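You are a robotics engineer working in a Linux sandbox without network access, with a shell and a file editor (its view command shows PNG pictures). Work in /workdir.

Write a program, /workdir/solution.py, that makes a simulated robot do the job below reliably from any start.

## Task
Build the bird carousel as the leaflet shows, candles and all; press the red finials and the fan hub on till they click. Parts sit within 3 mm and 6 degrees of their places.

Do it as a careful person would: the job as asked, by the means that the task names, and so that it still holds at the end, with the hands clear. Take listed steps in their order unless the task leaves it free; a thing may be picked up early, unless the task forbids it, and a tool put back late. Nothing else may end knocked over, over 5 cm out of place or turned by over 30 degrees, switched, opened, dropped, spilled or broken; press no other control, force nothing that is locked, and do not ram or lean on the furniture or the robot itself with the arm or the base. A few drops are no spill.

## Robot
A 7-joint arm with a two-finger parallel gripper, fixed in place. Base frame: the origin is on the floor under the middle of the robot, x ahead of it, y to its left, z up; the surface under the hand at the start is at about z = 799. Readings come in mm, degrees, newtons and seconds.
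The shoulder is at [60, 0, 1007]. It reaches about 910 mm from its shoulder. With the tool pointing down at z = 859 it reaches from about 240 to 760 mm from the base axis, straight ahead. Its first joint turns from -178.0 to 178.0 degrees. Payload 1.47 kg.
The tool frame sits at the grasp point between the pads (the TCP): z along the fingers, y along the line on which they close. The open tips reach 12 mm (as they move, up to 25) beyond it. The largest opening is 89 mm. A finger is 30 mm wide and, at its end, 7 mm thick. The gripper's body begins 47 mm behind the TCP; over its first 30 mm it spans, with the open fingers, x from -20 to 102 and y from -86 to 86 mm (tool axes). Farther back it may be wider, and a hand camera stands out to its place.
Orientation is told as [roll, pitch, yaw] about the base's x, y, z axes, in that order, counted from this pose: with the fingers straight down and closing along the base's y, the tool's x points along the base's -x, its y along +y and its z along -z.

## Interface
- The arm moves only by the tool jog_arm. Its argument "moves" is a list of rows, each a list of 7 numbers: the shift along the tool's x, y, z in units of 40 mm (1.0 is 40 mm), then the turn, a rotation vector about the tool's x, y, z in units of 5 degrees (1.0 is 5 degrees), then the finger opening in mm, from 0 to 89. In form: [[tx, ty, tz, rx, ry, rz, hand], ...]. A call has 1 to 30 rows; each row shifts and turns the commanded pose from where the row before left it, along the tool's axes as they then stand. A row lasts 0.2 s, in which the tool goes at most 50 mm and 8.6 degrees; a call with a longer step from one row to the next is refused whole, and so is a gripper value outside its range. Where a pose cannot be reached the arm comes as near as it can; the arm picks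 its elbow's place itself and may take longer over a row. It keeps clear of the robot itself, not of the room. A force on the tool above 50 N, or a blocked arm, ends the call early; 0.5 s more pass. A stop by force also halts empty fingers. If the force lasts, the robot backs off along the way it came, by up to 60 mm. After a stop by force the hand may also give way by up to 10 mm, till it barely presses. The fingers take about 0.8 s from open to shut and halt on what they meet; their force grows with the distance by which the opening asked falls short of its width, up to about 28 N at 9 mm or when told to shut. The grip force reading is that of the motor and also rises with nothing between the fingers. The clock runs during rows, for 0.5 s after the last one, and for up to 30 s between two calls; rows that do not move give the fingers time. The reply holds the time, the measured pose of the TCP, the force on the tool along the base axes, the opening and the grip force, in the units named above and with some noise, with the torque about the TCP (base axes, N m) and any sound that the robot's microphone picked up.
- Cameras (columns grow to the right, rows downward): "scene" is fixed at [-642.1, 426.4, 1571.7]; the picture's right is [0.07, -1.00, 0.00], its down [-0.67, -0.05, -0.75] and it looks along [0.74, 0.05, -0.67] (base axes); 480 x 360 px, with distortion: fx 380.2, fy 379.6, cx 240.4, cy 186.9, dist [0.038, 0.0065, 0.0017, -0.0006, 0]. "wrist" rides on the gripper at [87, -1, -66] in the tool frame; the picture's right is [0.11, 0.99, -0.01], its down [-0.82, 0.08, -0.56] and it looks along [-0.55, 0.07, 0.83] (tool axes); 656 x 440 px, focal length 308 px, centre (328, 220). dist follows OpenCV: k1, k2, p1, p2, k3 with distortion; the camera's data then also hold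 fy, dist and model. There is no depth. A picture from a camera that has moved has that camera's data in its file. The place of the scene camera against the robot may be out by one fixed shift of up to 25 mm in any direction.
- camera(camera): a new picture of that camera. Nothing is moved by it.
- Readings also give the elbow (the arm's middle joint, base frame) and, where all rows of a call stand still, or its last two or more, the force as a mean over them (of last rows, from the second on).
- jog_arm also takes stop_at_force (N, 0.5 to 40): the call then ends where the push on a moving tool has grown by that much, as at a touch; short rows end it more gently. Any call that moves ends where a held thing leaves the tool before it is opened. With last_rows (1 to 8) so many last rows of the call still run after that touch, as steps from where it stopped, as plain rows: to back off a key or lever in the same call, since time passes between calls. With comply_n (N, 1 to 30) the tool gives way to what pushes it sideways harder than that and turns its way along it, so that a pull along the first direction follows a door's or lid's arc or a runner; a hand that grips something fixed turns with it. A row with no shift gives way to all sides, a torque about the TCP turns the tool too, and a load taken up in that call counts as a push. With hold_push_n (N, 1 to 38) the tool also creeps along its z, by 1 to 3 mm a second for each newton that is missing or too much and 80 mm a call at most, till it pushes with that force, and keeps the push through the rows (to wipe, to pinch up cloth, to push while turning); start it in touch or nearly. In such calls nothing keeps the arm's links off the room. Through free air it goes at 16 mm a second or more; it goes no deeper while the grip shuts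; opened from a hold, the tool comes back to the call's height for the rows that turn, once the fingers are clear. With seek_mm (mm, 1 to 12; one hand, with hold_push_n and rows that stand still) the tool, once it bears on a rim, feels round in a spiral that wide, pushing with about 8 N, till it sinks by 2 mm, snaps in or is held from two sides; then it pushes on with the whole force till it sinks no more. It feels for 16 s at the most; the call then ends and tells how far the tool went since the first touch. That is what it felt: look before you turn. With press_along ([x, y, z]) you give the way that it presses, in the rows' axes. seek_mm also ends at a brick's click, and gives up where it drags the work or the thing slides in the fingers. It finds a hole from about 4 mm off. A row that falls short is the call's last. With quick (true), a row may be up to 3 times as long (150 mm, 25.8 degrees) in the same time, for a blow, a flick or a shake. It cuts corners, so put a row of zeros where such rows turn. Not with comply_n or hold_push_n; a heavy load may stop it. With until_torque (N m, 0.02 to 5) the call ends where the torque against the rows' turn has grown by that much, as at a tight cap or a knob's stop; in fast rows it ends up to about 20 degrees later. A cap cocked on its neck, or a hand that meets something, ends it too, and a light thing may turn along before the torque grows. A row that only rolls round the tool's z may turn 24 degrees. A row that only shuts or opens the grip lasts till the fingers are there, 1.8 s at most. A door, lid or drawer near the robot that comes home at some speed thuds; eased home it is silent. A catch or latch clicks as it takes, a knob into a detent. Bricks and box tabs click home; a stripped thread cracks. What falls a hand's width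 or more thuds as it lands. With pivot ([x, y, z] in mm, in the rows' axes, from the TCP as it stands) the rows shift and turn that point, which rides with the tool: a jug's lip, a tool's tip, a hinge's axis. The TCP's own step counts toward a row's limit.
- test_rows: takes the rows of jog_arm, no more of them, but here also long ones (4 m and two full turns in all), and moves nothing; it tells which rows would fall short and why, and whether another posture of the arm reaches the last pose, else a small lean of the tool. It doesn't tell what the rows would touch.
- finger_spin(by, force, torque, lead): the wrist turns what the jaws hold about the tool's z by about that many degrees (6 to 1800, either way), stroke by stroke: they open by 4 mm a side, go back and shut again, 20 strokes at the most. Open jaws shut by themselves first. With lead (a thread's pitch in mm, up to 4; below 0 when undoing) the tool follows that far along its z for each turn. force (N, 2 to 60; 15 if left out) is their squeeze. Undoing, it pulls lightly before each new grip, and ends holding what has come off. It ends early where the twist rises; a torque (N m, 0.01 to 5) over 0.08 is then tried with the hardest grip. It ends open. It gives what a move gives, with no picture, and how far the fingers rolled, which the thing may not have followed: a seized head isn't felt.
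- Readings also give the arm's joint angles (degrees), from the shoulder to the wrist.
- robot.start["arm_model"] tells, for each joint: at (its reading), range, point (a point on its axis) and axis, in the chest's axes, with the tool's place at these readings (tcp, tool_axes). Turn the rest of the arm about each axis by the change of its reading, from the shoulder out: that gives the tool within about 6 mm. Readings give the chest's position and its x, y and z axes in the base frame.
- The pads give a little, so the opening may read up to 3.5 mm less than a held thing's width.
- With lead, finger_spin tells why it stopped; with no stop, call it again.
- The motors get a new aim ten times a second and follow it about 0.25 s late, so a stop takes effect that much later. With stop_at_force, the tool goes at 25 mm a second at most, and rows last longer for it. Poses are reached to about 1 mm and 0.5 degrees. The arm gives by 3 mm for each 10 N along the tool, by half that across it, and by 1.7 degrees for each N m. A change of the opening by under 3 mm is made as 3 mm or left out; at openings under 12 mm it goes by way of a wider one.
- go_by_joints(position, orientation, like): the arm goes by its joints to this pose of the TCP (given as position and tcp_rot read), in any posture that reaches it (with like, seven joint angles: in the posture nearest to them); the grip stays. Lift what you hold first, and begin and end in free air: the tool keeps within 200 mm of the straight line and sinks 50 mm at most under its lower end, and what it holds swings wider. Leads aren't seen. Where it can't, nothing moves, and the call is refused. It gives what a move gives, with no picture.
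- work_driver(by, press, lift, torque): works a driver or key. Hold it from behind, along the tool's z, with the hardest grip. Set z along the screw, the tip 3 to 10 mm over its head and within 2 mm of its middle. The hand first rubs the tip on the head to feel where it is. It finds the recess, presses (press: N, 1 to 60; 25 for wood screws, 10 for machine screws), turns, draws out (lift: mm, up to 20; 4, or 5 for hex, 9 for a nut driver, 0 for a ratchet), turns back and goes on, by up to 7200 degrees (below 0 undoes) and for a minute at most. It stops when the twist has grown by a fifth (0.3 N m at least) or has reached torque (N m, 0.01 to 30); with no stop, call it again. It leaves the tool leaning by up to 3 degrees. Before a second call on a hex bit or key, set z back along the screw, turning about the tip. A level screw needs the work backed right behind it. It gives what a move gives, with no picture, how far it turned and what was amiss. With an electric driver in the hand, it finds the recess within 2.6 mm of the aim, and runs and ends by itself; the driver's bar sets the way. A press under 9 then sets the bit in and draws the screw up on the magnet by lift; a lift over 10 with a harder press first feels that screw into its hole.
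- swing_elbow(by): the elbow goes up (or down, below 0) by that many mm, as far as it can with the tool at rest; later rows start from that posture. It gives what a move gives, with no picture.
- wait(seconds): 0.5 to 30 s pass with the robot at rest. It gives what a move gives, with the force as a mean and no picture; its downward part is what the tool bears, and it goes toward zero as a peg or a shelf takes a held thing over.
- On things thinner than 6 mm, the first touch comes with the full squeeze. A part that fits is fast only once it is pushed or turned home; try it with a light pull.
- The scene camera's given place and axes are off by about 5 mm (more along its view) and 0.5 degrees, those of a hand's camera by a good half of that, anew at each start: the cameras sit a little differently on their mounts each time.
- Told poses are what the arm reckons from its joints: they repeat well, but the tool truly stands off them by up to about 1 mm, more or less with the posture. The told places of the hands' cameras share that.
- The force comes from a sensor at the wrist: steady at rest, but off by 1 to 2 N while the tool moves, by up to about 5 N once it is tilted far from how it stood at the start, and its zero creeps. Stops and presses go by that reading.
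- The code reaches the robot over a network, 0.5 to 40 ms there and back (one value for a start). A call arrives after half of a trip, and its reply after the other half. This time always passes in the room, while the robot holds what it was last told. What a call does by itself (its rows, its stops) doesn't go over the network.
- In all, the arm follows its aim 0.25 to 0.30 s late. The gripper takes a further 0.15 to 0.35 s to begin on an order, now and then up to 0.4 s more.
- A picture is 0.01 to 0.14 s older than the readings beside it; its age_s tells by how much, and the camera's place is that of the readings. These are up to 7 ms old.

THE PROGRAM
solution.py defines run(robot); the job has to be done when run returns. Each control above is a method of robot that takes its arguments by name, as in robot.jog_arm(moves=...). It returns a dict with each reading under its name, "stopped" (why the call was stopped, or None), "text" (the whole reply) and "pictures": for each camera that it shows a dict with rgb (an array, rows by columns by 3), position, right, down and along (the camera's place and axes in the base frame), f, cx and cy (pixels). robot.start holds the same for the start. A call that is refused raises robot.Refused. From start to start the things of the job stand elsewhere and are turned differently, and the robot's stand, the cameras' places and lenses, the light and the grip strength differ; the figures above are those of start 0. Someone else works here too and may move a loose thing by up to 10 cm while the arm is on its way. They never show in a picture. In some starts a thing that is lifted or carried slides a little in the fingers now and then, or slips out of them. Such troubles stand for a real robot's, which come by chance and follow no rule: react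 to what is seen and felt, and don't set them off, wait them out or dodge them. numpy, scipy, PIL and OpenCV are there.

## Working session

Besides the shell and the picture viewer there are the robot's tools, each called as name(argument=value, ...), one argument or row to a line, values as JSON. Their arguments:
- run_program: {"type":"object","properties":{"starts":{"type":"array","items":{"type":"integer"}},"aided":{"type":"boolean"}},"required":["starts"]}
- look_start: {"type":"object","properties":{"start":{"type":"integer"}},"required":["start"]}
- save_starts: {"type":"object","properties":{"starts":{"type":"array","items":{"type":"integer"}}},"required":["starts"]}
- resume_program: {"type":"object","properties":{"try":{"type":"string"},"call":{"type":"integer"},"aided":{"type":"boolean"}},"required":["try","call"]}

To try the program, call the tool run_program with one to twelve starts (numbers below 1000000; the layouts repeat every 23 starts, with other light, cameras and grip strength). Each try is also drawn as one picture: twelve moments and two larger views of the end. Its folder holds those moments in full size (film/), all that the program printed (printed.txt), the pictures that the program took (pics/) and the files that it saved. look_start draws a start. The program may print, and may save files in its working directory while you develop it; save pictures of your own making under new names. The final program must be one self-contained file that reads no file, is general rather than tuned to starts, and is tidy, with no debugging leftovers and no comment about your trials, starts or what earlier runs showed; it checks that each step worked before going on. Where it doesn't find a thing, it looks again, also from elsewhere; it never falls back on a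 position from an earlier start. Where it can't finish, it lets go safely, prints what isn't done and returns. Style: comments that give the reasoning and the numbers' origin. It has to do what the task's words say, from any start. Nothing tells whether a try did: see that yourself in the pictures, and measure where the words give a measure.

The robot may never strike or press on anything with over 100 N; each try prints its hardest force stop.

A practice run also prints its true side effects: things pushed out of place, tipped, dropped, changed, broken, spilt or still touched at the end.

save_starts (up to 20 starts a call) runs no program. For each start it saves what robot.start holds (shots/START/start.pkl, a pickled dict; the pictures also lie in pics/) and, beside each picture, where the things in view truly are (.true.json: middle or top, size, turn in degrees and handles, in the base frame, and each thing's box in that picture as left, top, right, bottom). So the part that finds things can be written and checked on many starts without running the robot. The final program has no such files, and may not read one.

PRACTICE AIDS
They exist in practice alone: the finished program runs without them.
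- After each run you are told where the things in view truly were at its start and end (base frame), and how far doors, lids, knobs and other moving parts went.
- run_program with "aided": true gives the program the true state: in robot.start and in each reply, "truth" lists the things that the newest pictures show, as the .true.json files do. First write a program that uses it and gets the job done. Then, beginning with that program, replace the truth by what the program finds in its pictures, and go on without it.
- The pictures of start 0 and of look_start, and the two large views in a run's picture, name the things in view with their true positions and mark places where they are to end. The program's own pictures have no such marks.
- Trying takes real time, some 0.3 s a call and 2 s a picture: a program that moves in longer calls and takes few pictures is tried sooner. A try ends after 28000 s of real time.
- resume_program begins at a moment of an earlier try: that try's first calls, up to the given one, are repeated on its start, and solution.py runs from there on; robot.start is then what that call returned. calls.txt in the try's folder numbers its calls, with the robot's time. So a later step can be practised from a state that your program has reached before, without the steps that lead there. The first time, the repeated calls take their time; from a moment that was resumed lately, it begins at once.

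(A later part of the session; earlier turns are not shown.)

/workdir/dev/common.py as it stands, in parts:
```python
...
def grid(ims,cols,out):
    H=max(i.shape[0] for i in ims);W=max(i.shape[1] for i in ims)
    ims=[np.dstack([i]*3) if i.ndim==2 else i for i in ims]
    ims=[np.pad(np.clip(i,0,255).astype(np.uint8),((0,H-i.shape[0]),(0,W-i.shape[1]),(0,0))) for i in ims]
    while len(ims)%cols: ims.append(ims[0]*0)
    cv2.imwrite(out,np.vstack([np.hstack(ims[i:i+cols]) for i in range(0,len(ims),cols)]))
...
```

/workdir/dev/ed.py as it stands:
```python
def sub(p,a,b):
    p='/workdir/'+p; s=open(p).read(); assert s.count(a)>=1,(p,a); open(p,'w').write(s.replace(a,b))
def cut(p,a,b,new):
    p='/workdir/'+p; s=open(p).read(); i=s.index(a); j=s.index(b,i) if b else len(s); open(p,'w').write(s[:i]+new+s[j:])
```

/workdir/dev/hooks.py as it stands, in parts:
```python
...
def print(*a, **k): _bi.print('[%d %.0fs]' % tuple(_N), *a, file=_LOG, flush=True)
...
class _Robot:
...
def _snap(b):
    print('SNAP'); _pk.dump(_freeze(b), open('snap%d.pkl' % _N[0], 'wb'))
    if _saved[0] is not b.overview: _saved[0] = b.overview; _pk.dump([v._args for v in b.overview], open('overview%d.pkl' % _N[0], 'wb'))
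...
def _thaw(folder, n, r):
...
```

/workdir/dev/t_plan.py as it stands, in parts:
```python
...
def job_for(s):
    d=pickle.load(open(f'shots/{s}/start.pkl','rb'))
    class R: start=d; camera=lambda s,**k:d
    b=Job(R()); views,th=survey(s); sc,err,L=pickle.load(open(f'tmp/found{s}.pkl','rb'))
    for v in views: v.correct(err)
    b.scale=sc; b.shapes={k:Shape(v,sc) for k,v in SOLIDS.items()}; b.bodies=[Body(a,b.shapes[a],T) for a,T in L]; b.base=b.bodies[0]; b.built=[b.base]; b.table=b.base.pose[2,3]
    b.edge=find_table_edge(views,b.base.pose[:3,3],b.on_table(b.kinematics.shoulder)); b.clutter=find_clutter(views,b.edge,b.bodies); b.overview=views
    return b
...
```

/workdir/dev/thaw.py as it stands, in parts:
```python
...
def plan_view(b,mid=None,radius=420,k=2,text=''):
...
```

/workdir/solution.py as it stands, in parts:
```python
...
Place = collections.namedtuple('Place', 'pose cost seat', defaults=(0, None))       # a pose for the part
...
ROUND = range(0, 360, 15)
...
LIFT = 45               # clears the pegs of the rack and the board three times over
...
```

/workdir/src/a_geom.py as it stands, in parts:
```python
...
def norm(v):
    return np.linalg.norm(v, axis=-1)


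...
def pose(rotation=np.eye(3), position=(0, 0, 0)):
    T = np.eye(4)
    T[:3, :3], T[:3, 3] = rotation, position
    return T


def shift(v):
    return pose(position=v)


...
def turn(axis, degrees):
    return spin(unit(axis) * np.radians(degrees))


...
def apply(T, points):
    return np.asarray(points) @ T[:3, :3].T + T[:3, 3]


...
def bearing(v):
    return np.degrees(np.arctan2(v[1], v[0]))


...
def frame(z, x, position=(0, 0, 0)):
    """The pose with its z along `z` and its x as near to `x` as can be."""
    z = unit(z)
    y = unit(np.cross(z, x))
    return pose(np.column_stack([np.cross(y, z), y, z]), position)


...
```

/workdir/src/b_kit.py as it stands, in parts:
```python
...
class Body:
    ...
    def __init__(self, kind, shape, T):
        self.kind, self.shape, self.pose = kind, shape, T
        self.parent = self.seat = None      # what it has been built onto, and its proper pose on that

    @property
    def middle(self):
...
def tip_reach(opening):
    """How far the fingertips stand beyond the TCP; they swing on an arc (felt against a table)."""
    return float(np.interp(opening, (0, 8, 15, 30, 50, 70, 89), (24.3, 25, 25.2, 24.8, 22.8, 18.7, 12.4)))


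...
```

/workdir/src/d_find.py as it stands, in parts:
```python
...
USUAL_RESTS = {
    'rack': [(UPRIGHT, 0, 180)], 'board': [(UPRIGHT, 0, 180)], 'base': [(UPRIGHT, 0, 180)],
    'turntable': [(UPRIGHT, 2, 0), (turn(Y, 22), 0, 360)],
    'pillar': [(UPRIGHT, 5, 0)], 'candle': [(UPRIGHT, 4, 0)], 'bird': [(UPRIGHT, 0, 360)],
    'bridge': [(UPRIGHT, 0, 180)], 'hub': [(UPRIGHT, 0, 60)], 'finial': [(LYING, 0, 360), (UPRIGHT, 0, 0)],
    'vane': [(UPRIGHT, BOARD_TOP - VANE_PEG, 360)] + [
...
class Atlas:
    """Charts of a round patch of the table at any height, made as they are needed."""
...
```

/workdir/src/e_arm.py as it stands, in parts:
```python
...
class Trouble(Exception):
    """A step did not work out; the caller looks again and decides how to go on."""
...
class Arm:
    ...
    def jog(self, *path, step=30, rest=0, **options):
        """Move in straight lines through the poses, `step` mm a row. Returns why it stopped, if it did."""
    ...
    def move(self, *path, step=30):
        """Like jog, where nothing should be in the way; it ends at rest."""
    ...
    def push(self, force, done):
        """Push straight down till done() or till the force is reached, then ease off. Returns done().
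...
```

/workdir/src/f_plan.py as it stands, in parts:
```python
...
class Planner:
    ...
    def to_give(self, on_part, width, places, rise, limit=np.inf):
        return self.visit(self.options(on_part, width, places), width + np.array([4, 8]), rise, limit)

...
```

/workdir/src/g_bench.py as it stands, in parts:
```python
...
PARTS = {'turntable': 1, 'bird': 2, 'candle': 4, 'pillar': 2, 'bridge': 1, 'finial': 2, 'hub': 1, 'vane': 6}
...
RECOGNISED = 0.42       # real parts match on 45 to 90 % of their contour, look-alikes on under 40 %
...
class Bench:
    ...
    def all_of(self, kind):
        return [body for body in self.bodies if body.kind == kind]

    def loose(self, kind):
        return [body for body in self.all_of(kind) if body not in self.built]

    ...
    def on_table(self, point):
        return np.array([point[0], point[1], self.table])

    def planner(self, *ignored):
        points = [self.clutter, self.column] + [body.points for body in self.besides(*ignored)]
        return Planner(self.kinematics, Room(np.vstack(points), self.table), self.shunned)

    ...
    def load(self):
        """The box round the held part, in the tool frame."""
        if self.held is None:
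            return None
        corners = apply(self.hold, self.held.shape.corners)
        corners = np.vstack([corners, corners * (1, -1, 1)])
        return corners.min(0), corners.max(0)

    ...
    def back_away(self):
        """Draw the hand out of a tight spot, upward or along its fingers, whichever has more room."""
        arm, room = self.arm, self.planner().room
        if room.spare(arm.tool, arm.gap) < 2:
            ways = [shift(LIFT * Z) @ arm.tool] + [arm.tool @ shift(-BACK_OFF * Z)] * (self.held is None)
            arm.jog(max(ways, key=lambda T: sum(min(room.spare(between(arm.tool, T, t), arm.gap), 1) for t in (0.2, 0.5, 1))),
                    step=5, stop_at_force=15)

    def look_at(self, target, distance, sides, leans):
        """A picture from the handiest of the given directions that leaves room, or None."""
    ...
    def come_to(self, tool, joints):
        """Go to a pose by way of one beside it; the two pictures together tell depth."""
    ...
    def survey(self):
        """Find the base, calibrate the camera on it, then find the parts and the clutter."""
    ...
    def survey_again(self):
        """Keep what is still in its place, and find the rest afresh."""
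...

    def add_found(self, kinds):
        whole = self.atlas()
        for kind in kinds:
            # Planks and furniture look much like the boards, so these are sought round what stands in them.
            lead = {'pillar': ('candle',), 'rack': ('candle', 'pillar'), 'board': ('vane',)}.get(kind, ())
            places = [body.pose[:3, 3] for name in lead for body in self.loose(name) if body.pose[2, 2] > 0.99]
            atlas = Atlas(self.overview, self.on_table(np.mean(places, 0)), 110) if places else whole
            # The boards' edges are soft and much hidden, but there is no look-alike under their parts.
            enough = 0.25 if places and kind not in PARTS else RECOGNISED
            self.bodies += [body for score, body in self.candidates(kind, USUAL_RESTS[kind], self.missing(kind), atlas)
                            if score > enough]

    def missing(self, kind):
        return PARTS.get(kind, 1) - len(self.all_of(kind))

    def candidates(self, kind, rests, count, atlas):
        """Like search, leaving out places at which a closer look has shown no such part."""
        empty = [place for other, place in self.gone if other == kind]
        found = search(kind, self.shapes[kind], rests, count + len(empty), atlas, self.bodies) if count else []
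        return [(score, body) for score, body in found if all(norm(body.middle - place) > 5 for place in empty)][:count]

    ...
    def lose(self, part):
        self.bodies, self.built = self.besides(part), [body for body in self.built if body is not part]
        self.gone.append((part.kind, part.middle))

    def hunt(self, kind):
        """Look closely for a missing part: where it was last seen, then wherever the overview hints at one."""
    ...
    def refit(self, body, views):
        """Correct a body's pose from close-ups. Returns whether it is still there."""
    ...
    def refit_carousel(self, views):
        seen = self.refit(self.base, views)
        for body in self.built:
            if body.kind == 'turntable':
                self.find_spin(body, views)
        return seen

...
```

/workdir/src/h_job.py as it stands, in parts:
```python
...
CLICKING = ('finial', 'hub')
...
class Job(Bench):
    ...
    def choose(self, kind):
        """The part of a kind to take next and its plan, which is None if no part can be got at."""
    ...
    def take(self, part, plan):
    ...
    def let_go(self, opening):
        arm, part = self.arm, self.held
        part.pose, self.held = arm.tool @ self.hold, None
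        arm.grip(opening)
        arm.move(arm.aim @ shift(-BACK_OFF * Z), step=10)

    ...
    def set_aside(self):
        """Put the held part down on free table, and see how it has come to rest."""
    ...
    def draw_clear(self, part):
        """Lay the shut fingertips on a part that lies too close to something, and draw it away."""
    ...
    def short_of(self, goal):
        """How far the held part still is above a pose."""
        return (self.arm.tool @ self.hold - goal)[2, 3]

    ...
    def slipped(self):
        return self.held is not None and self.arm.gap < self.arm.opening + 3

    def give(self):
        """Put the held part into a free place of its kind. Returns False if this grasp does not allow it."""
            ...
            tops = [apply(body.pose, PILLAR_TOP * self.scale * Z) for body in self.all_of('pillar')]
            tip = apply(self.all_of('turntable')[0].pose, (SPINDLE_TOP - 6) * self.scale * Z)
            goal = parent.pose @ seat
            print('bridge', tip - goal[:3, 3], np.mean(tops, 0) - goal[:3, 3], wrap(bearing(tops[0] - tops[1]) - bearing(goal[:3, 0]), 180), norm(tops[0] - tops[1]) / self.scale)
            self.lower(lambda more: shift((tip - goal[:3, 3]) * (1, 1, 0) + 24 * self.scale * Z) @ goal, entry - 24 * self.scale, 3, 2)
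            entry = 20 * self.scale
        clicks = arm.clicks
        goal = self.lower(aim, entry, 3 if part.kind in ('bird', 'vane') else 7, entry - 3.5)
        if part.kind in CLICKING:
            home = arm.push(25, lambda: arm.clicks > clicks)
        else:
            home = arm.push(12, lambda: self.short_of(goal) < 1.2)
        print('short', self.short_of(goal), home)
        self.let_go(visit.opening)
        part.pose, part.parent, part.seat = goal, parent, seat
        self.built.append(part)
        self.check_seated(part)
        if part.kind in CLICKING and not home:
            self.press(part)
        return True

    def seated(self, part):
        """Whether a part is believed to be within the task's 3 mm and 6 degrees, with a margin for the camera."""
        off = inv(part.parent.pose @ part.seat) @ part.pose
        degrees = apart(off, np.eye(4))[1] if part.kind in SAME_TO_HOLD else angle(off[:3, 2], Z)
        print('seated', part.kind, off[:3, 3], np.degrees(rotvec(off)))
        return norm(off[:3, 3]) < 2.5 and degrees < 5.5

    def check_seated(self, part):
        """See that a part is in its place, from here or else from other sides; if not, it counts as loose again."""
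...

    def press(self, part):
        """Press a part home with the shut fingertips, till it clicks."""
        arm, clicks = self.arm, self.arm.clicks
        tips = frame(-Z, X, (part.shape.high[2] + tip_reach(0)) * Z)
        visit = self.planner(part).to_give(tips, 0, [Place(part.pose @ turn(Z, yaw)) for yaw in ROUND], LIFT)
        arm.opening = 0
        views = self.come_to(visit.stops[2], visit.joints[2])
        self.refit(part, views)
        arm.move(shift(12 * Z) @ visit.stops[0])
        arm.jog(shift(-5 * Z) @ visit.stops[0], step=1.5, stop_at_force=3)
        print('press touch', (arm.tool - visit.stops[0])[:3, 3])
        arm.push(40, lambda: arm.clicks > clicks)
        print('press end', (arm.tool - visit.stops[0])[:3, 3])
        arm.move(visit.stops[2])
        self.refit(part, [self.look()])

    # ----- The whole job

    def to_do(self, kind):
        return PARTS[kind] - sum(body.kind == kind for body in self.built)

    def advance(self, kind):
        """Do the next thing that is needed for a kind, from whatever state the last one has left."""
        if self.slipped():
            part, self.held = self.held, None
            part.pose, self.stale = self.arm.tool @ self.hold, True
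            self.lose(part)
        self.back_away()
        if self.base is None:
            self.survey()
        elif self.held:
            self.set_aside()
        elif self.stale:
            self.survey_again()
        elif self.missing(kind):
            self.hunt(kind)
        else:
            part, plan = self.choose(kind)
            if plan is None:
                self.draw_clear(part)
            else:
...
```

```bash
cd /workdir && for f in dev/build.sh dev/mk.sh dev/hooks.py dev/x_run.py dev/thaw.py dev/t_plan.py dev/t_find.py dev/mkjobs.py dev/x_survey.py dev/common.py dev/lg.sh dev/ed.py tmp/t4.py; do echo "## $f"; cat $f; done; ls tmp | head -80 | tr '\n' ' '; ls runs | tr '\n' ' '
```

```text
## dev/build.sh
#!/bin/bash
# usage: build.sh [extra dev files...]   (none = final)
cd /workdir; cat src/*.py "$@" > solution.py; python3 -m py_compile solution.py; wc -l solution.py
## dev/mk.sh
#!/bin/bash
# mk.sh [try call]  -> dev build, optionally resuming from a snapshot
cd /workdir; if [ -n "$1" ]; then echo "RESUME=('/workdir/runs/$1',$2)"; else echo RESUME=None; fi > tmp/res.py
dev/build.sh dev/hooks.py tmp/res.py dev/x_run.py
## dev/hooks.py


# ======================= DEV HOOKS =======================
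import pickle as _pk, time as _time, traceback as _tb, builtins as _bi
np.set_printoptions(suppress=True, precision=2, linewidth=200)
cv2.setNumThreads(1)
_LOG = open('log.txt', 'w'); _T0 = _time.time(); _N = [0, 0.0]
def print(*a, **k): _bi.print('[%d %.0fs]' % tuple(_N), *a, file=_LOG, flush=True)
def _p(T): return '%s z%s yaw %.1f' % (T[:3, 3], T[:3, 2].round(3), bearing(T[:3, 0]))
class _Robot:
    def __init__(s, r): s.r = r; s.start = r.start; s.Refused = r.Refused; s.calls = []; s.truth = None
    def __getattr__(s, name):
        def f(**k):
            _N[0] += 1
            try: d = getattr(s.r, name)(**k)
            except s.r.Refused as e: print('REFUSED', name, e); raise
            _N[1] = d.get('time', _N[1]); s.truth = d.get('truth', s.truth)
            s.calls.append((_N[0], name, k, {x: y for x, y in d.items() if x != 'pictures'}))
            extra = [l for l in d.get('text', '').split('\n') if l and l.split(':')[0] not in ('time', 'position', 'tcp_rot', 'ft_force', 'mean force', 'torque', 'finger_gap', 'finger_force', 'joint angles', 'elbow', 'chest position', 'chest axes', 'stops so far', "joints allow a turn about the tool's z of") and 'changed by as much' not in l]
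            if extra and name != 'camera': print('   TEXT', name, ' | '.join(extra)[:300])
            return d
        return f
def _state(b): return dict(scale=b.scale, err=b.mount_error, table=b.table, edge=b.edge, clutter=b.clutter, mount=b.arm.mount, bodies=[(x.kind, x.pose, x in b.built) for x in b.bodies])
_cal = calibrate
def calibrate(*a):
    r = _cal(*a); print('calibrate', len(a[2]), _p(r[0]), 'scale %.4f' % r[1], r[2][:3, 3], np.degrees(rotvec(r[2])), 'match %.2f' % r[3]); return r
def _bgr(lab): return np.clip(cv2.cvtColor(lab.astype(np.float32), cv2.COLOR_Lab2BGR) * 255, 0, 255).astype(np.uint8)
def _overlay(view, body, others, text, size=300):
    uv = view.project(apply(body.pose, view.contour(body, others)[0])); U = uv
    if len(uv) < 2: uv = np.array([[0, 0], [656, 440.]])
    c = (uv.min(0) + uv.max(0)) / 2; h = np.ptp(uv, axis=0).max() / 2 + 25; k = size / 2 / h
    M = -np.array([[k, 0, size / 2 - k * c[0]], [0, k, size / 2 - k * c[1]]]); M[:, 2] += size
    im = cv2.warpAffine(_bgr(view.lab), M, (size, size), flags=cv2.INTER_CUBIC)
    for p in U @ M[:, :2].T + M[:, 2]: cv2.circle(im, tuple(int(round(a * 16)) for a in p), 8, (0, 255, 0), -1, cv2.LINE_AA, 4)
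    cv2.putText(im, text, (3, 14), 0, 0.45, (0, 0, 0), 3); cv2.putText(im, text, (3, 14), 0, 0.45, (255, 255, 255), 1)
    return im
import sys as _sys
_fit = fit; _IMS = []
def fit(body, views, others, *a, **k):
    T, m = _fit(body, views, others, *a, **k)
    who = _sys._getframe(1).f_code.co_name
    if who != 'search':
        D = T @ inv(body.pose); d = apply(D, body.middle) - body.middle; r = np.degrees(rotvec(D))
        if 'held' in who: d = d @ views[0].tool[:3, :3]; r = r @ views[0].tool[:3, :3]
        print('  ', who, body.kind, 'm %.2f' % m, 'd', d, 'r', r, '->', _p(T))
        for v in views[-2:]: _IMS.append((_N[0], body.kind, cv2.imencode('.jpg', _overlay(v, body.moved(T), others, '%d %s %s %.2f' % (_N[0], who, body.kind, m)))[1]))
    return T, m
_plan = Planner.plan
def _plan2(s, *a):
    t = _time.process_time(); r = _plan(s, *a)
    if r: print('PLAN %.1fs' % (_time.process_time() - t), 'seat' if r.give.place.seat else 'ASIDE', 'grasp', _p(r.grasp.pose), 'w %.1f costs %.1f %.1f %.1f' % (r.grasp.width, r.grasp.cost, r.take.cost, r.give.cost), 'lean %.0f %.0f' % (angle(r.take.stops[0][:3, 2], -Z), angle(r.give.stops[0][:3, 2], -Z)), 'open %.0f' % (r.take.opening - r.grasp.width), r.take.joints[0].round(), r.give.joints[0].round())
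    else: print('PLAN none %.1fs' % (_time.process_time() - t))
    return r
Planner.plan = _plan2
_search = search
def search(kind, *a):
    t = _time.process_time(); r = _search(kind, *a)
    print('search', kind, 'r%d' % a[3].radius, '%.1fs' % (_time.process_time() - t), ['%.2f %s t%.0f' % (s, b.middle.round(), angle(b.pose[:3, 2], Z)) for s, b in r]); return r
_T_init = Trouble.__init__
def _ti(s, *a): _T_init(s, *a); print('TROUBLE', *a)
Trouble.__init__ = _ti
def _freeze(b):
    ix = {id(x): i for i, x in enumerate(b.bodies)}
    d = {k: v for k, v in b.__dict__.items() if k not in ('arm', 'kinematics', 'shapes', 'bodies', 'built', 'base', 'held', 'overview')}
    return dict(d=d, arm={k: v for k, v in b.arm.__dict__.items() if k != 'robot'}, kin=b.kinematics.__dict__, n=list(_N),
                seats=[x.seat for x in b.bodies], bodies=[(x.kind, x.pose, ix.get(id(x.parent))) for x in b.bodies], built=[ix[id(x)] for x in b.built], held=ix.get(id(b.held)))
_View_init = View.__init__
def _vi(s, *a): _View_init(s, *a); s._args = a[:3]
View.__init__ = _vi
_saved = [None]
def _snap(b):
    print('SNAP'); _pk.dump(_freeze(b), open('snap%d.pkl' % _N[0], 'wb'))
    if _saved[0] is not b.overview: _saved[0] = b.overview; _pk.dump([v._args for v in b.overview], open('overview%d.pkl' % _N[0], 'wb'))
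_adv = Job.advance
def _adv2(b, kind):
    if b.base is not None: _snap(b)
    _adv(b, kind)
Job.advance = _adv2
def _thaw(folder, n, r):
    import glob
    f = _pk.load(open('%s/snap%d.pkl' % (folder, n), 'rb'))
    b = Job.__new__(Job); b.gone = []; b.stale = False; b.__dict__.update(f['d']); b.arm = Arm.__new__(Arm); b.arm.__dict__.update(f['arm']); b.arm.robot = r
    b.kinematics = Kinematics.__new__(Kinematics); b.kinematics.__dict__.update(f['kin']); _N[:] = f['n']
    b.shapes = {k: Shape(v, b.scale) for k, v in SOLIDS.items()}; b.bodies = [Body(k, b.shapes[k], frame(T[:3, 2], T[:3, 0], T[:3, 3])) for k, T, _ in f['bodies']]
    for x, (_, _, p) in zip(b.bodies, f['bodies']): x.parent = None if p is None else b.bodies[p]
    for i, x in enumerate(b.bodies): x.seat = f['seats'][i] if 'seats' in f else x.parent and inv(x.parent.pose) @ x.pose
    b.built = [b.bodies[i] for i in f['built']]; b.base = b.built[0]; b.held = None if f['held'] is None else b.bodies[f['held']]
    ov = max(k for k in (int(g.split('overview')[-1][:-4]) for g in glob.glob(folder + '/overview*.pkl')) if k <= n)
    b.overview = [View(*a, b.mount_error) for a in _pk.load(open('%s/overview%d.pkl' % (folder, ov), 'rb'))]
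    return b
## dev/x_run.py
def run(robot):
    r=_Robot(robot); b=_thaw(*RESUME,r) if RESUME else Job(r)
    try: b.build()
    except Exception: print(_tb.format_exc())
    print('real',_time.time()-_T0,'cpu',_time.process_time())
    _pk.dump(r.calls,open('calls.pkl','wb')); _pk.dump(_IMS,open('ims.pkl','wb')); _snap(b)
## dev/thaw.py
exec(open('/workdir/dev/common.py').read())
cv2.setNumThreads(1)
def thaw(folder,n=None):
    folder='/workdir/runs/'+folder
    ns=sorted(int(g.split('snap')[-1][:-4]) for g in glob.glob(folder+'/snap*.pkl'))
    n=ns[0] if n is None else ns[-1] if n<0 else n
    f = pickle.load(open('%s/snap%d.pkl' % (folder, n), 'rb'))
    b = Job.__new__(Job); b.gone = []; b.stale = False; b.__dict__.update(f['d']); b.arm = Arm.__new__(Arm); b.arm.__dict__.update(f['arm'])
    b.kinematics = Kinematics.__new__(Kinematics); b.kinematics.__dict__.update(f['kin'])
    b.shapes = {k: Shape(v, b.scale) for k, v in SOLIDS.items()}; b.bodies = [Body(k, b.shapes[k], frame(T[:3, 2], T[:3, 0], T[:3, 3])) for k, T, _ in f['bodies']]
    for x, (_, _, p) in zip(b.bodies, f['bodies']): x.parent = None if p is None else b.bodies[p]
    for i, x in enumerate(b.bodies): x.seat = f['seats'][i] if 'seats' in f else x.parent and inv(x.parent.pose) @ x.pose
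    b.built = [b.bodies[i] for i in f['built']]; b.base = b.built[0]; b.held = None if f['held'] is None else b.bodies[f['held']]
    ov = max(k for k in (int(g.split('overview')[-1][:-4]) for g in glob.glob(folder + '/overview*.pkl')) if k <= n)
    b.overview = [View(*a, b.mount_error) for a in pickle.load(open('%s/overview%d.pkl' % (folder, ov), 'rb'))]
    return b
def plan_view(b,mid=None,radius=420,k=2,text=''):
    mid=np.array([350,300,0.]) if mid is None else mid
    c=Chart(b.overview,b.on_table(mid)+12*Z,radius); im=cv2.resize(bgr(c.lab),None,fx=k,fy=k)
    def dots(P,col):
        for p in c.project(P): cv2.circle(im,tuple(int((a+.5)*k) for a in p),0,col,-1)
    dots(b.clutter,(255,0,255))
    for x in b.bodies: dots(apply(x.pose,c.contour(x,None,1.0,False)[0]),(0,255,0))
    return label(im,text)
## dev/t_plan.py
exec(open('/workdir/dev/thaw.py').read())
cv2.setNumThreads(1)
def job_for(s):
    d=pickle.load(open(f'shots/{s}/start.pkl','rb'))
    class R: start=d; camera=lambda s,**k:d
    b=Job(R()); views,th=survey(s); sc,err,L=pickle.load(open(f'tmp/found{s}.pkl','rb'))
    for v in views: v.correct(err)
    b.scale=sc; b.shapes={k:Shape(v,sc) for k,v in SOLIDS.items()}; b.bodies=[Body(a,b.shapes[a],T) for a,T in L]; b.base=b.bodies[0]; b.built=[b.base]; b.table=b.base.pose[2,3]
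    b.edge=find_table_edge(views,b.base.pose[:3,3],b.on_table(b.kinematics.shoulder)); b.clutter=find_clutter(views,b.edge,b.bodies); b.overview=views
    return b
if __name__=='__main__':
  kinds=os.environ.get('K','').split(',')
  for s in map(int,sys.argv[1:]):
    b=job_for(s); line=''; t0=time.time()
    for k in PARTS:
        if kinds==[''] or k in kinds: line+=' | '+k[:3]
        for p in sorted(b.all_of(k),key=lambda p:p.pose[2,2]):
            r=None
            if kinds==[''] or k in kinds:
                t=time.time(); r=b.plan(p); t=time.time()-t
                if p.pose[2,2]<.99 and k=='vane': line+=' r%.0f:'%np.degrees(np.arctan2(p.pose[2,1],p.pose[2,2]))
                if r: line+=' %.1f(%s%.1f;%.0f,%.0f)'%(r.cost,'t%.0f '%(bearing(r.grasp.pose[1:3,1])%180) if k=='vane' and abs(r.grasp.pose[2,1])>.1 else '',r.grasp.cost,angle(r.take.stops[0][:3,2],-Z),angle(r.give.stops[0][:3,2],-Z))
                else: line+=' NONE'
                if r and not r.give.place.seat: T=r.give.place.pose; line+='ASIDE[w%.0f r%.0f p%.0f]'%(r.grasp.width/b.scale,np.degrees(np.arctan2(T[2,1],T[2,2])),-np.degrees(np.arcsin(T[2,0])))
                if t>4: line+='<%.0fs>'%t
            par,seat=r.give.place.seat if r and r.give.place.seat else b.seats(k)[0].seat
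            p.pose=par.pose@seat; b.built.append(p)
    print(s,'%.0fs'%(time.time()-t0),line,flush=True)
## dev/t_find.py
exec(open('/workdir/dev/common.py').read())
cv2.setNumThreads(1)
B=pickle.load(open('tmp/bases.pkl','rb'))
N={'turntable':1,'candle':4,'bird':2,'bridge':1,'hub':1,'finial':2,'vane':6,'pillar':2,'rack':1,'board':1}
for s in map(int,sys.argv[1:]):
    views,th=survey(s); T,sc,err=B[s]
    dz=[t for t in th if t['name']=='bridge bar'][0]['foot_top_z'][0]-T[2,3]; T=shift(dz*Z)@T; err=err@shift(-dz*Z)
    for v in views: v.correct(err)
    mid=np.array([330,290,T[2,3]]); A=Atlas(views,mid,500)
    others=[Body('base',Shape(SOLIDS['base'],sc),T)]
    t0=time.time(); line=''
    for k,n in N.items():
        a=A
        if k in('pillar','rack','board'):
            m=np.mean([b.pose[:3,3] for b in others if b.kind==('vane' if k=='board' else 'candle') and b.pose[2,2]>.99],0); m[2]=mid[2]; a=Atlas(views,m,110)
        c=search(k,Shape(SOLIDS[k],sc),USUAL_RESTS[k],n,a,others)
        tr=[t for t in th if KIND[t['name']]==k]; bad=''
        for t in tr:
            b=min(c[:n],key=lambda b:norm(b.middle[:2]-t['centre'][:2])); d=norm(b.middle[:2]-t['centre'][:2]); tl=angle(b.pose[:3,2],Z)
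            dy=wrap(bearing(b.pose[:3,0])-t['yaw']) if k in('vane','bird') else 0
            if d>8 or abs(tl-t['tilt'])>10 or abs(dy)>12: bad+=' [BAD d%.0f tilt %.0f/%d yaw %.0f]'%(d,tl,t['tilt'],dy)
        line+=' %s %s%s'%(k[:3],'/'.join('%.0f'%(100*x.score) for x in c[n-1:n+1]),bad)
        others+=c[:n]
    print(s,'%.0fs'%(time.time()-t0),line,flush=True)
    pickle.dump((sc,err,[(b.kind,b.pose) for b in others]),open(f'tmp/found{s}.pkl','wb'))
## dev/mkjobs.py
exec(open('/workdir/dev/t_plan.py').read().split("if __name__")[0])
I=[]
for s in range(23):
    b=job_for(s); d=unit((b.base.middle-b.kinematics.shoulder)*(1,1,0))
    I.append(plan_view(b,b.base.middle+b.edge[:3,0]*190-b.edge[:3,1]*10,150,1.5,str(s)))
I.append(plan_view(thaw('021_start19'),np.array([470,420,0]),150,1.5,'021_19'))
grid(I,8,'tmp/m.png')
## dev/x_survey.py
def run(robot):
    r=_Robot(robot); b=Bench(r)
    try:
        b.survey()
        print([(x.kind,round(getattr(x,'score',0),2)) for x in b.bodies], len(b.bodies))
    except Exception: print(_tb.format_exc())
    print('real',_time.time()-_T0,'cpu',_time.process_time())
    _pk.dump(_state(b),open('state0.pkl','wb')); _pk.dump(r.calls,open('calls.pkl','wb'))
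## dev/common.py
import os
os.environ.setdefault('OMP_NUM_THREADS','1'); os.environ.setdefault('OPENBLAS_NUM_THREADS','1')
import sys,json,pickle,glob,time
for _f in sorted(glob.glob('/workdir/src/*.py')): exec(compile(open(_f).read(),_f,'exec'))
np.set_printoptions(suppress=True,precision=2,linewidth=160)
R0=np.diag([-1.,1,-1])
def toolpose(r): return pose(Rotation.from_euler('xyz',r['tcp_rot'],degrees=True).as_matrix()@R0,r['position'])
def grid(ims,cols,out):
    H=max(i.shape[0] for i in ims);W=max(i.shape[1] for i in ims)
    ims=[np.dstack([i]*3) if i.ndim==2 else i for i in ims]
    ims=[np.pad(np.clip(i,0,255).astype(np.uint8),((0,H-i.shape[0]),(0,W-i.shape[1]),(0,0))) for i in ims]
    while len(ims)%cols: ims.append(ims[0]*0)
    cv2.imwrite(out,np.vstack([np.hstack(ims[i:i+cols]) for i in range(0,len(ims),cols)]))
def bgr(lab): return np.clip(cv2.cvtColor(lab.astype(np.float32),cv2.COLOR_Lab2BGR)*255,0,255).astype(np.uint8)
def label(im,t,at=(3,14)):
    cv2.putText(im,t,at,0,0.45,(0,0,0),3); cv2.putText(im,t,at,0,0.45,(255,255,255),1); return im
def overlay(view,bodies,others=(),size=400,text='',pad=12):
    U=[view.project(apply(b.pose,view.contour(b,[o for o in others if o is not b])[0])) for b in bodies]
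    uv=np.vstack(U)
    if len(uv)<2: uv=np.array([[0,0],[656,440.]])
    c=(uv.min(0)+uv.max(0))/2; h=np.ptp(uv,axis=0).max()/2+pad; k=size/2/h
    M=-np.array([[k,0,size/2-k*c[0]],[0,k,size/2-k*c[1]]]); M[:,2]+=size
    im=cv2.warpAffine(bgr(view.lab),M,(size,size),flags=cv2.INTER_CUBIC)
    for i,u in enumerate(U):
        for p in u@M[:,:2].T+M[:,2]: cv2.circle(im,tuple(int(round(a*16)) for a in p),14,[(0,255,0),(255,255,0),(255,0,255),(0,255,255)][i%4],-1,cv2.LINE_AA,4)
    return label(im,text)
def start_truth(s):
    th={}
    for c in ('scene','wrist'):
        for t in json.load(open(f'/workdir/shots/{s%23}/pics/000_{c}.true.json'))['things']: th[(t['name'],tuple(t['centre']))]=t
    return list(th.values())
KIND={'carousel turntable':'turntable','little blue bird':'bird','turned pillar':'pillar','bridge bar':'bridge','fan vane':'vane','little red candle':'candle','red finial':'finial','fan hub':'hub','carousel base':'base'}
def survey(s):
    log=pickle.load(open(sorted(glob.glob(f'/workdir/runs/0[01]?_start{s}/survey.pkl'))[-1],'rb'))
    views=[View(l['pic'],toolpose(l['read']),89) for l in log]
    th={}
    for l in log:
        tr=l['truth'] or []
        if isinstance(tr,dict): tr=tr.get('things',[])
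        for t in tr: th[(t['name'],tuple(np.round(np.array(t.get('centre',t.get('top',[0,0,0])))/8)))]=t
    return views,list(th.values())
## dev/lg.sh
#!/bin/bash
# lg.sh run from to : condensed log
awk -F'[][ ]' -v a=${2:-0} -v b=${3:-99999} '!/^\[/ || ($2>=a && $2<=b)' /workdir/runs/$1/log.txt | sed 's/  */ /g; s/\[ /[/g' | cut -c1-${W:-170}
## dev/ed.py
def sub(p,a,b):
    p='/workdir/'+p; s=open(p).read(); assert s.count(a)>=1,(p,a); open(p,'w').write(s.replace(a,b))
def cut(p,a,b,new):
    p='/workdir/'+p; s=open(p).read(); i=s.index(a); j=s.index(b,i) if b else len(s); open(p,'w').write(s[:i]+new+s[j:])
## tmp/t4.py
exec(open('/workdir/dev/t_plan.py').read().split("if __name__")[0])
I=[plan_view(job_for(s),np.array([380,330,0.]),440,1,str(s)) for s in (7,18,19,1,11,14,21,9)]
grid(I,4,'tmp/m.png')
a.png a.txt b.txt bases.pkl e.py found0.pkl found1.pkl found10.pkl found11.pkl found12.pkl found13.pkl found14.pkl found15.pkl found16.pkl found17.pkl found18.pkl found19.pkl found2.pkl found20.pkl found21.pkl found22.pkl found3.pkl found4.pkl found5.pkl found6.pkl found7.pkl found8.pkl found9.pkl m.png m0.png m1.png p1.txt p2.txt res.py t.py t2.py t3.py t4.py tab.py tab2.py 003_start9 004_start0 005_start0 006_start0 006_start1 006_start2 006_start3 007_start0 007_start2 008_start0 009_start10 009_start11 009_start12 009_start13 009_start14 009_start15 009_start4 009_start5 009_start6 009_start7 009_start8 009_start9 010_start16 010_start17 010_start18 010_start19 010_start20 010_start21 010_start22 011_start1 011_start16 011_start20 011_start7 012_start0 012_start22 013_start0 014_start0 015_start1 015_start3 016_start3 017_start3 018_start3 019_start3 020_start3 021_start19 021_start4 021_start8 
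```

```bash
cd /workdir && cat > tmp/e.py <<'EOF'
exec(open('/workdir/dev/ed.py').read())
cut('src/g_bench.py','    def add_found(self','    def missing(self','''    def add_found(self, kinds):
        whole = self.atlas()
        for kind in kinds:
            # Planks and furniture look much like the boards, so these are sought round what stands in them.
            lead = {'pillar': ('candle',), 'rack': ('candle', 'pillar'), 'board': ('vane',)}.get(kind, ())
            places = [body.pose[:3, 3] for name in lead for body in self.loose(name) if body.pose[2, 2] > 0.99]
            atlas = Atlas(self.overview, self.on_table(np.mean(places, 0)), 110) if places else whole
            if kind in PARTS or not places:
                found = self.candidates(kind, USUAL_RESTS[kind], self.missing(kind), atlas)
                self.bodies += [body for score, body in found if score > RECOGNISED]
            else:
                # A board's edges are soft and much hidden, so less of a match will do if it is under its parts.
                found = self.candidates(kind, USUAL_RESTS[kind], 3 * self.missing(kind), atlas)
                self.bodies += [body for score, body in found if score > 0.2 and np.all(
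                    np.abs(apply(inv(body.pose), places)[:, :2]) < body.shape.high[:2])][:1]

''')
cut('src/h_job.py','        if part.kind in CLICKING:\n            home','    def seated(','''        if part.kind in CLICKING:
            part.fast = arm.push(25, lambda: arm.clicks > clicks)
        else:
            arm.push(12, lambda: self.short_of(goal) < 1.2)
        print('short', self.short_of(goal), part.fast)
        self.let_go(visit.opening)
        part.pose, part.parent, part.seat = goal, parent, seat
        self.built.append(part)
        self.check_seated(part)
        return True

''')
sub('src/b_kit.py','''proper pose on that
''','''proper pose on that
        self.fast = False                   # whether it has been heard to click home
''')
cut('src/h_job.py','    def press(self',None,'''    def press(self, part):
        """Press a part home with the shut fingertips, till it clicks; push fits take up to 35 N."""
        arm, clicks = self.arm, self.arm.clicks
        tips = frame(-Z, X, (part.shape.high[2] + tip_reach(0)) * Z)
        visit = self.planner(part).to_give(tips, 0, [Place(part.pose @ turn(Z, yaw)) for yaw in ROUND], LIFT)
        if visit is None:
            raise Trouble(f'there is no room to press a {part.kind}')
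        arm.opening, before = 0, part.middle
        self.refit_carousel(self.come_to(visit.stops[2], visit.joints[2]))
        if norm(part.middle - before) > 5:
            raise Trouble('the carousel has moved')
        tool = shift(part.middle - before) @ visit.stops[0]
        arm.move(shift(12 * Z) @ tool)
        arm.jog(shift(-5 * Z) @ tool, step=1.5, stop_at_force=3)
        print('press touch', (arm.tool - tool)[:3, 3])
        part.fast = arm.push(40, lambda: arm.clicks > clicks)
        print('press end', (arm.tool - tool)[:3, 3])
        arm.move(visit.stops[2])
        self.check_seated(part)

    # ----- The whole job

    def to_do(self, kind):
        return PARTS[kind] - sum(body.kind == kind and body.fast == (kind in CLICKING) for body in self.built)

    def advance(self, kind):
        """Do the next thing that is needed for a kind, from whatever state the last one has left."""
        if self.slipped():
            part, self.held = self.held, None
            part.pose, self.stale = self.arm.tool @ self.hold, True
            self.lose(part)
        self.back_away()
        unpressed = [body for body in self.built if body.kind in CLICKING and not body.fast]
        if self.base is None:
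            self.survey()
        elif self.held:
            self.set_aside()
        elif self.stale:
            self.survey_again()
        elif unpressed:
            self.press(unpressed[0])
        elif self.missing(kind):
            self.hunt(kind)
        else:
            part, plan = self.choose(kind)
            if plan is None:
                self.draw_clear(part)
            else:
                self.take(part, plan)
                if plan.give.place.seat:
                    self.give()

    def inspect(self):
        """Look at the finished carousel from all round."""
        middle, facing = apply(self.base.pose, 110 * Z), bearing(self.base.middle - self.kinematics.shoulder)
        views = [self.look_at(middle, 300, facing + side + np.array([-20, 0, 20]), (-25, -10)) for side in (-110, 0, 110)]
        views = [view for view in views if view]
        self.refit_carousel(views)
        for part in self.built[1:]:
            print('INSPECT', part.kind, self.refit(part, views), self.seated(part))

    def build(self):
        for kind in PARTS:
            for _ in range(3 * PARTS[kind] + 10):
                if self.to_do(kind):
                    try:
                        self.advance(kind)
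                    except Trouble as trouble:
                        print(f'Looking again: {trouble}.')
            if self.to_do(kind):
                return
        self.inspect()
''')
sub('src/h_job.py','''        return norm(off[:3, 3]) < 2.5 and degrees < 5.5''','''        proud = part.kind in CLICKING and not part.fast     # it may stand high till it is pressed
        return norm(off[:3, 3] * (1, 1, not proud)) < 2.5 and degrees < 5.5''')
EOF
python3 tmp/e.py; cat > dev/x_run.py <<'EOF'
def run(robot):
    r=_Robot(robot); b=_thaw(*RESUME,r) if RESUME else Job(r)
    try: b.build()
    except Exception: print(_tb.format_exc()); _bi.print('CRASH')
    _bi.print('todo',{k:b.to_do(k) for k in PARTS if b.to_do(k)}, _N)
    print('real',_time.time()-_T0,'cpu',_time.process_time())
    _pk.dump(r.calls,open('calls.pkl','wb')); _pk.dump(_IMS,open('ims.pkl','wb')); _snap(b)
EOF
cat > tmp/t.py <<'EOF'
exec(open('/workdir/dev/t_plan.py').read().split("if __name__")[0])
for s in map(int,sys.argv[1:]):
    b=job_for(s); old={k:b.all_of(k)[0] for k in ('rack','board')}; b.bodies=[x for x in b.bodies if x.kind not in old]
    b.add_found(('rack','board'))
    print(s,[(k,[round(float(norm(x.middle-old[k].middle))) for x in b.all_of(k)]) for k in old],flush=True)
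    pickle.dump((b.scale,pickle.load(open(f'tmp/found{s}.pkl','rb'))[1],[(x.kind,x.pose) for x in b.bodies]),open(f'tmp/foundn{s}.pkl','wb'))
EOF
(python3 tmp/t.py $(seq 0 11) > tmp/a.txt &  python3 tmp/t.py $(seq 12 22) > tmp/b.txt; wait); cat tmp/a.txt tmp/b.txt; df -h /workdir | tail -1; du -sh runs
```

```text
0 [('rack', [0]), ('board', [0])]
1 [('rack', [0]), ('board', [0])]
2 [('rack', [0]), ('board', [0])]
3 [('rack', [0]), ('board', [0])]
4 [('rack', [0]), ('board', [0])]
5 [('rack', [0]), ('board', [0])]
6 [('rack', [0]), ('board', [0])]
7 [('rack', []), ('board', [0])]
8 [('rack', [0]), ('board', [0])]
9 [('rack', [0]), ('board', [0])]
10 [('rack', [0]), ('board', [0])]
11 [('rack', [0]), ('board', [0])]
12 [('rack', [0]), ('board', [0])]
13 [('rack', [0]), ('board', [])]
14 [('rack', [0]), ('board', [0])]
15 [('rack', [0]), ('board', [0])]
16 [('rack', [0]), ('board', [0])]
17 [('rack', [0]), ('board', [0])]
18 [('rack', [0]), ('board', [])]
19 [('rack', [0]), ('board', [0])]
20 [('rack', [0]), ('board', [])]
21 [('rack', [0]), ('board', [])]
22 [('rack', [0]), ('board', [0])]
/dev/vda        252G  2.7G   79G   4% /
1.3G	runs
```

```bash
cd /workdir && cat > tmp/t2.py <<'EOF'
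exec(open('/workdir/dev/t_plan.py').read().split("if __name__")[0])
I=[]
for s in (7,13,18,20,21,0,22,3):
    b=job_for(s); k='rack' if s==7 else 'board'
    lead=[x.pose[:3,3] for x in b.bodies if x.kind in (('candle','pillar') if k=='rack' else ('vane',)) and x.pose[2,2]>.99]
    print(s,(apply(inv(b.all_of(k)[0].pose),lead)/b.scale).round().tolist())
    if s!=7: print('   rack',(apply(inv(b.all_of('rack')[0].pose),[x.pose[:3,3] for x in b.bodies if x.kind in ('candle','pillar')])/b.scale).round().tolist())
    I.append(plan_view(b,np.mean(lead,0),170,2,str(s)))
grid(I,4,'tmp/m.png')
EOF
python3 tmp/t2.py
```

```text
7 [[-83.0, -89.0, 6.0], [12.0, -73.0, 4.0], [-35.0, -81.0, 5.0], [-74.0, -136.0, 4.0], [-27.0, -128.0, 4.0], [20.0, -120.0, 2.0]]
13 [[-0.0, -20.0, 20.0], [71.0, -71.0, 21.0], [-72.0, -20.0, 20.0], [-0.0, 20.0, 20.0], [72.0, 20.0, 20.0], [-72.0, 20.0, 21.0]]
   rack [[3.0, 24.0, 4.0], [-45.0, 24.0, 4.0], [-93.0, -24.0, 4.0], [-93.0, 24.0, 4.0], [-45.0, -24.0, 5.0], [3.0, -24.0, 5.0]]
18 [[0.0, -20.0, 20.0], [-0.0, 20.0, 19.0], [-72.0, 20.0, 20.0], [122.0, 30.0, 19.0], [-72.0, -20.0, 19.0]]
   rack [[-46.0, 24.0, 4.0], [2.0, 24.0, 5.0], [-94.0, -24.0, 4.0], [-94.0, 24.0, 4.0], [-46.0, -24.0, 5.0], [2.0, -24.0, 5.0]]
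20 [[0.0, -20.0, 20.0], [-0.0, 20.0, 20.0], [-105.0, -10.0, 20.0], [-72.0, 20.0, 20.0], [72.0, -20.0, 20.0]]
   rack [[-93.0, -24.0, 5.0], [3.0, 24.0, 5.0], [-92.0, 24.0, 5.0], [-44.0, 24.0, 4.0], [3.0, -24.0, 6.0], [-45.0, -24.0, 6.0]]
21 [[33.0, -20.0, 19.0], [105.0, 20.0, 20.0], [-10.0, 61.0, 19.0], [33.0, 20.0, 20.0]]
   rack [[3.0, 24.0, 4.0], [-94.0, -24.0, 4.0], [-45.0, 24.0, 4.0], [-94.0, 24.0, 4.0], [-45.0, -24.0, 5.0], [2.0, -24.0, 5.0]]
0 [[-0.0, -20.0, 20.0], [-0.0, 20.0, 20.0], [72.0, 20.0, 20.0], [-72.0, 20.0, 21.0]]
   rack [[2.0, 24.0, 5.0], [-46.0, 24.0, 5.0], [-94.0, 24.0, 5.0], [-93.0, -25.0, 4.0], [-46.0, -24.0, 5.0], [2.0, -24.0, 5.0]]
22 [[97.0, -20.0, 19.0], [25.0, -20.0, 19.0], [-47.0, 20.0, 20.0], [97.0, 20.0, 18.0], [25.0, 20.0, 19.0], [-47.0, -20.0, 19.0]]
   rack [[-94.0, 24.0, 5.0], [-46.0, 24.0, 5.0], [2.0, 24.0, 6.0], [-94.0, -23.0, 4.0], [-46.0, -24.0, 5.0], [2.0, -24.0, 5.0]]
3 [[72.0, -20.0, 20.0], [-72.0, -20.0, 20.0], [0.0, -20.0, 20.0], [72.0, 20.0, 20.0], [-0.0, 20.0, 20.0]]
   rack [[-94.0, 24.0, 5.0], [-45.0, 24.0, 5.0], [3.0, 24.0, 5.0], [-94.0, -24.0, 4.0], [2.0, -24.0, 5.0], [-46.0, -24.0, 5.0]]
```

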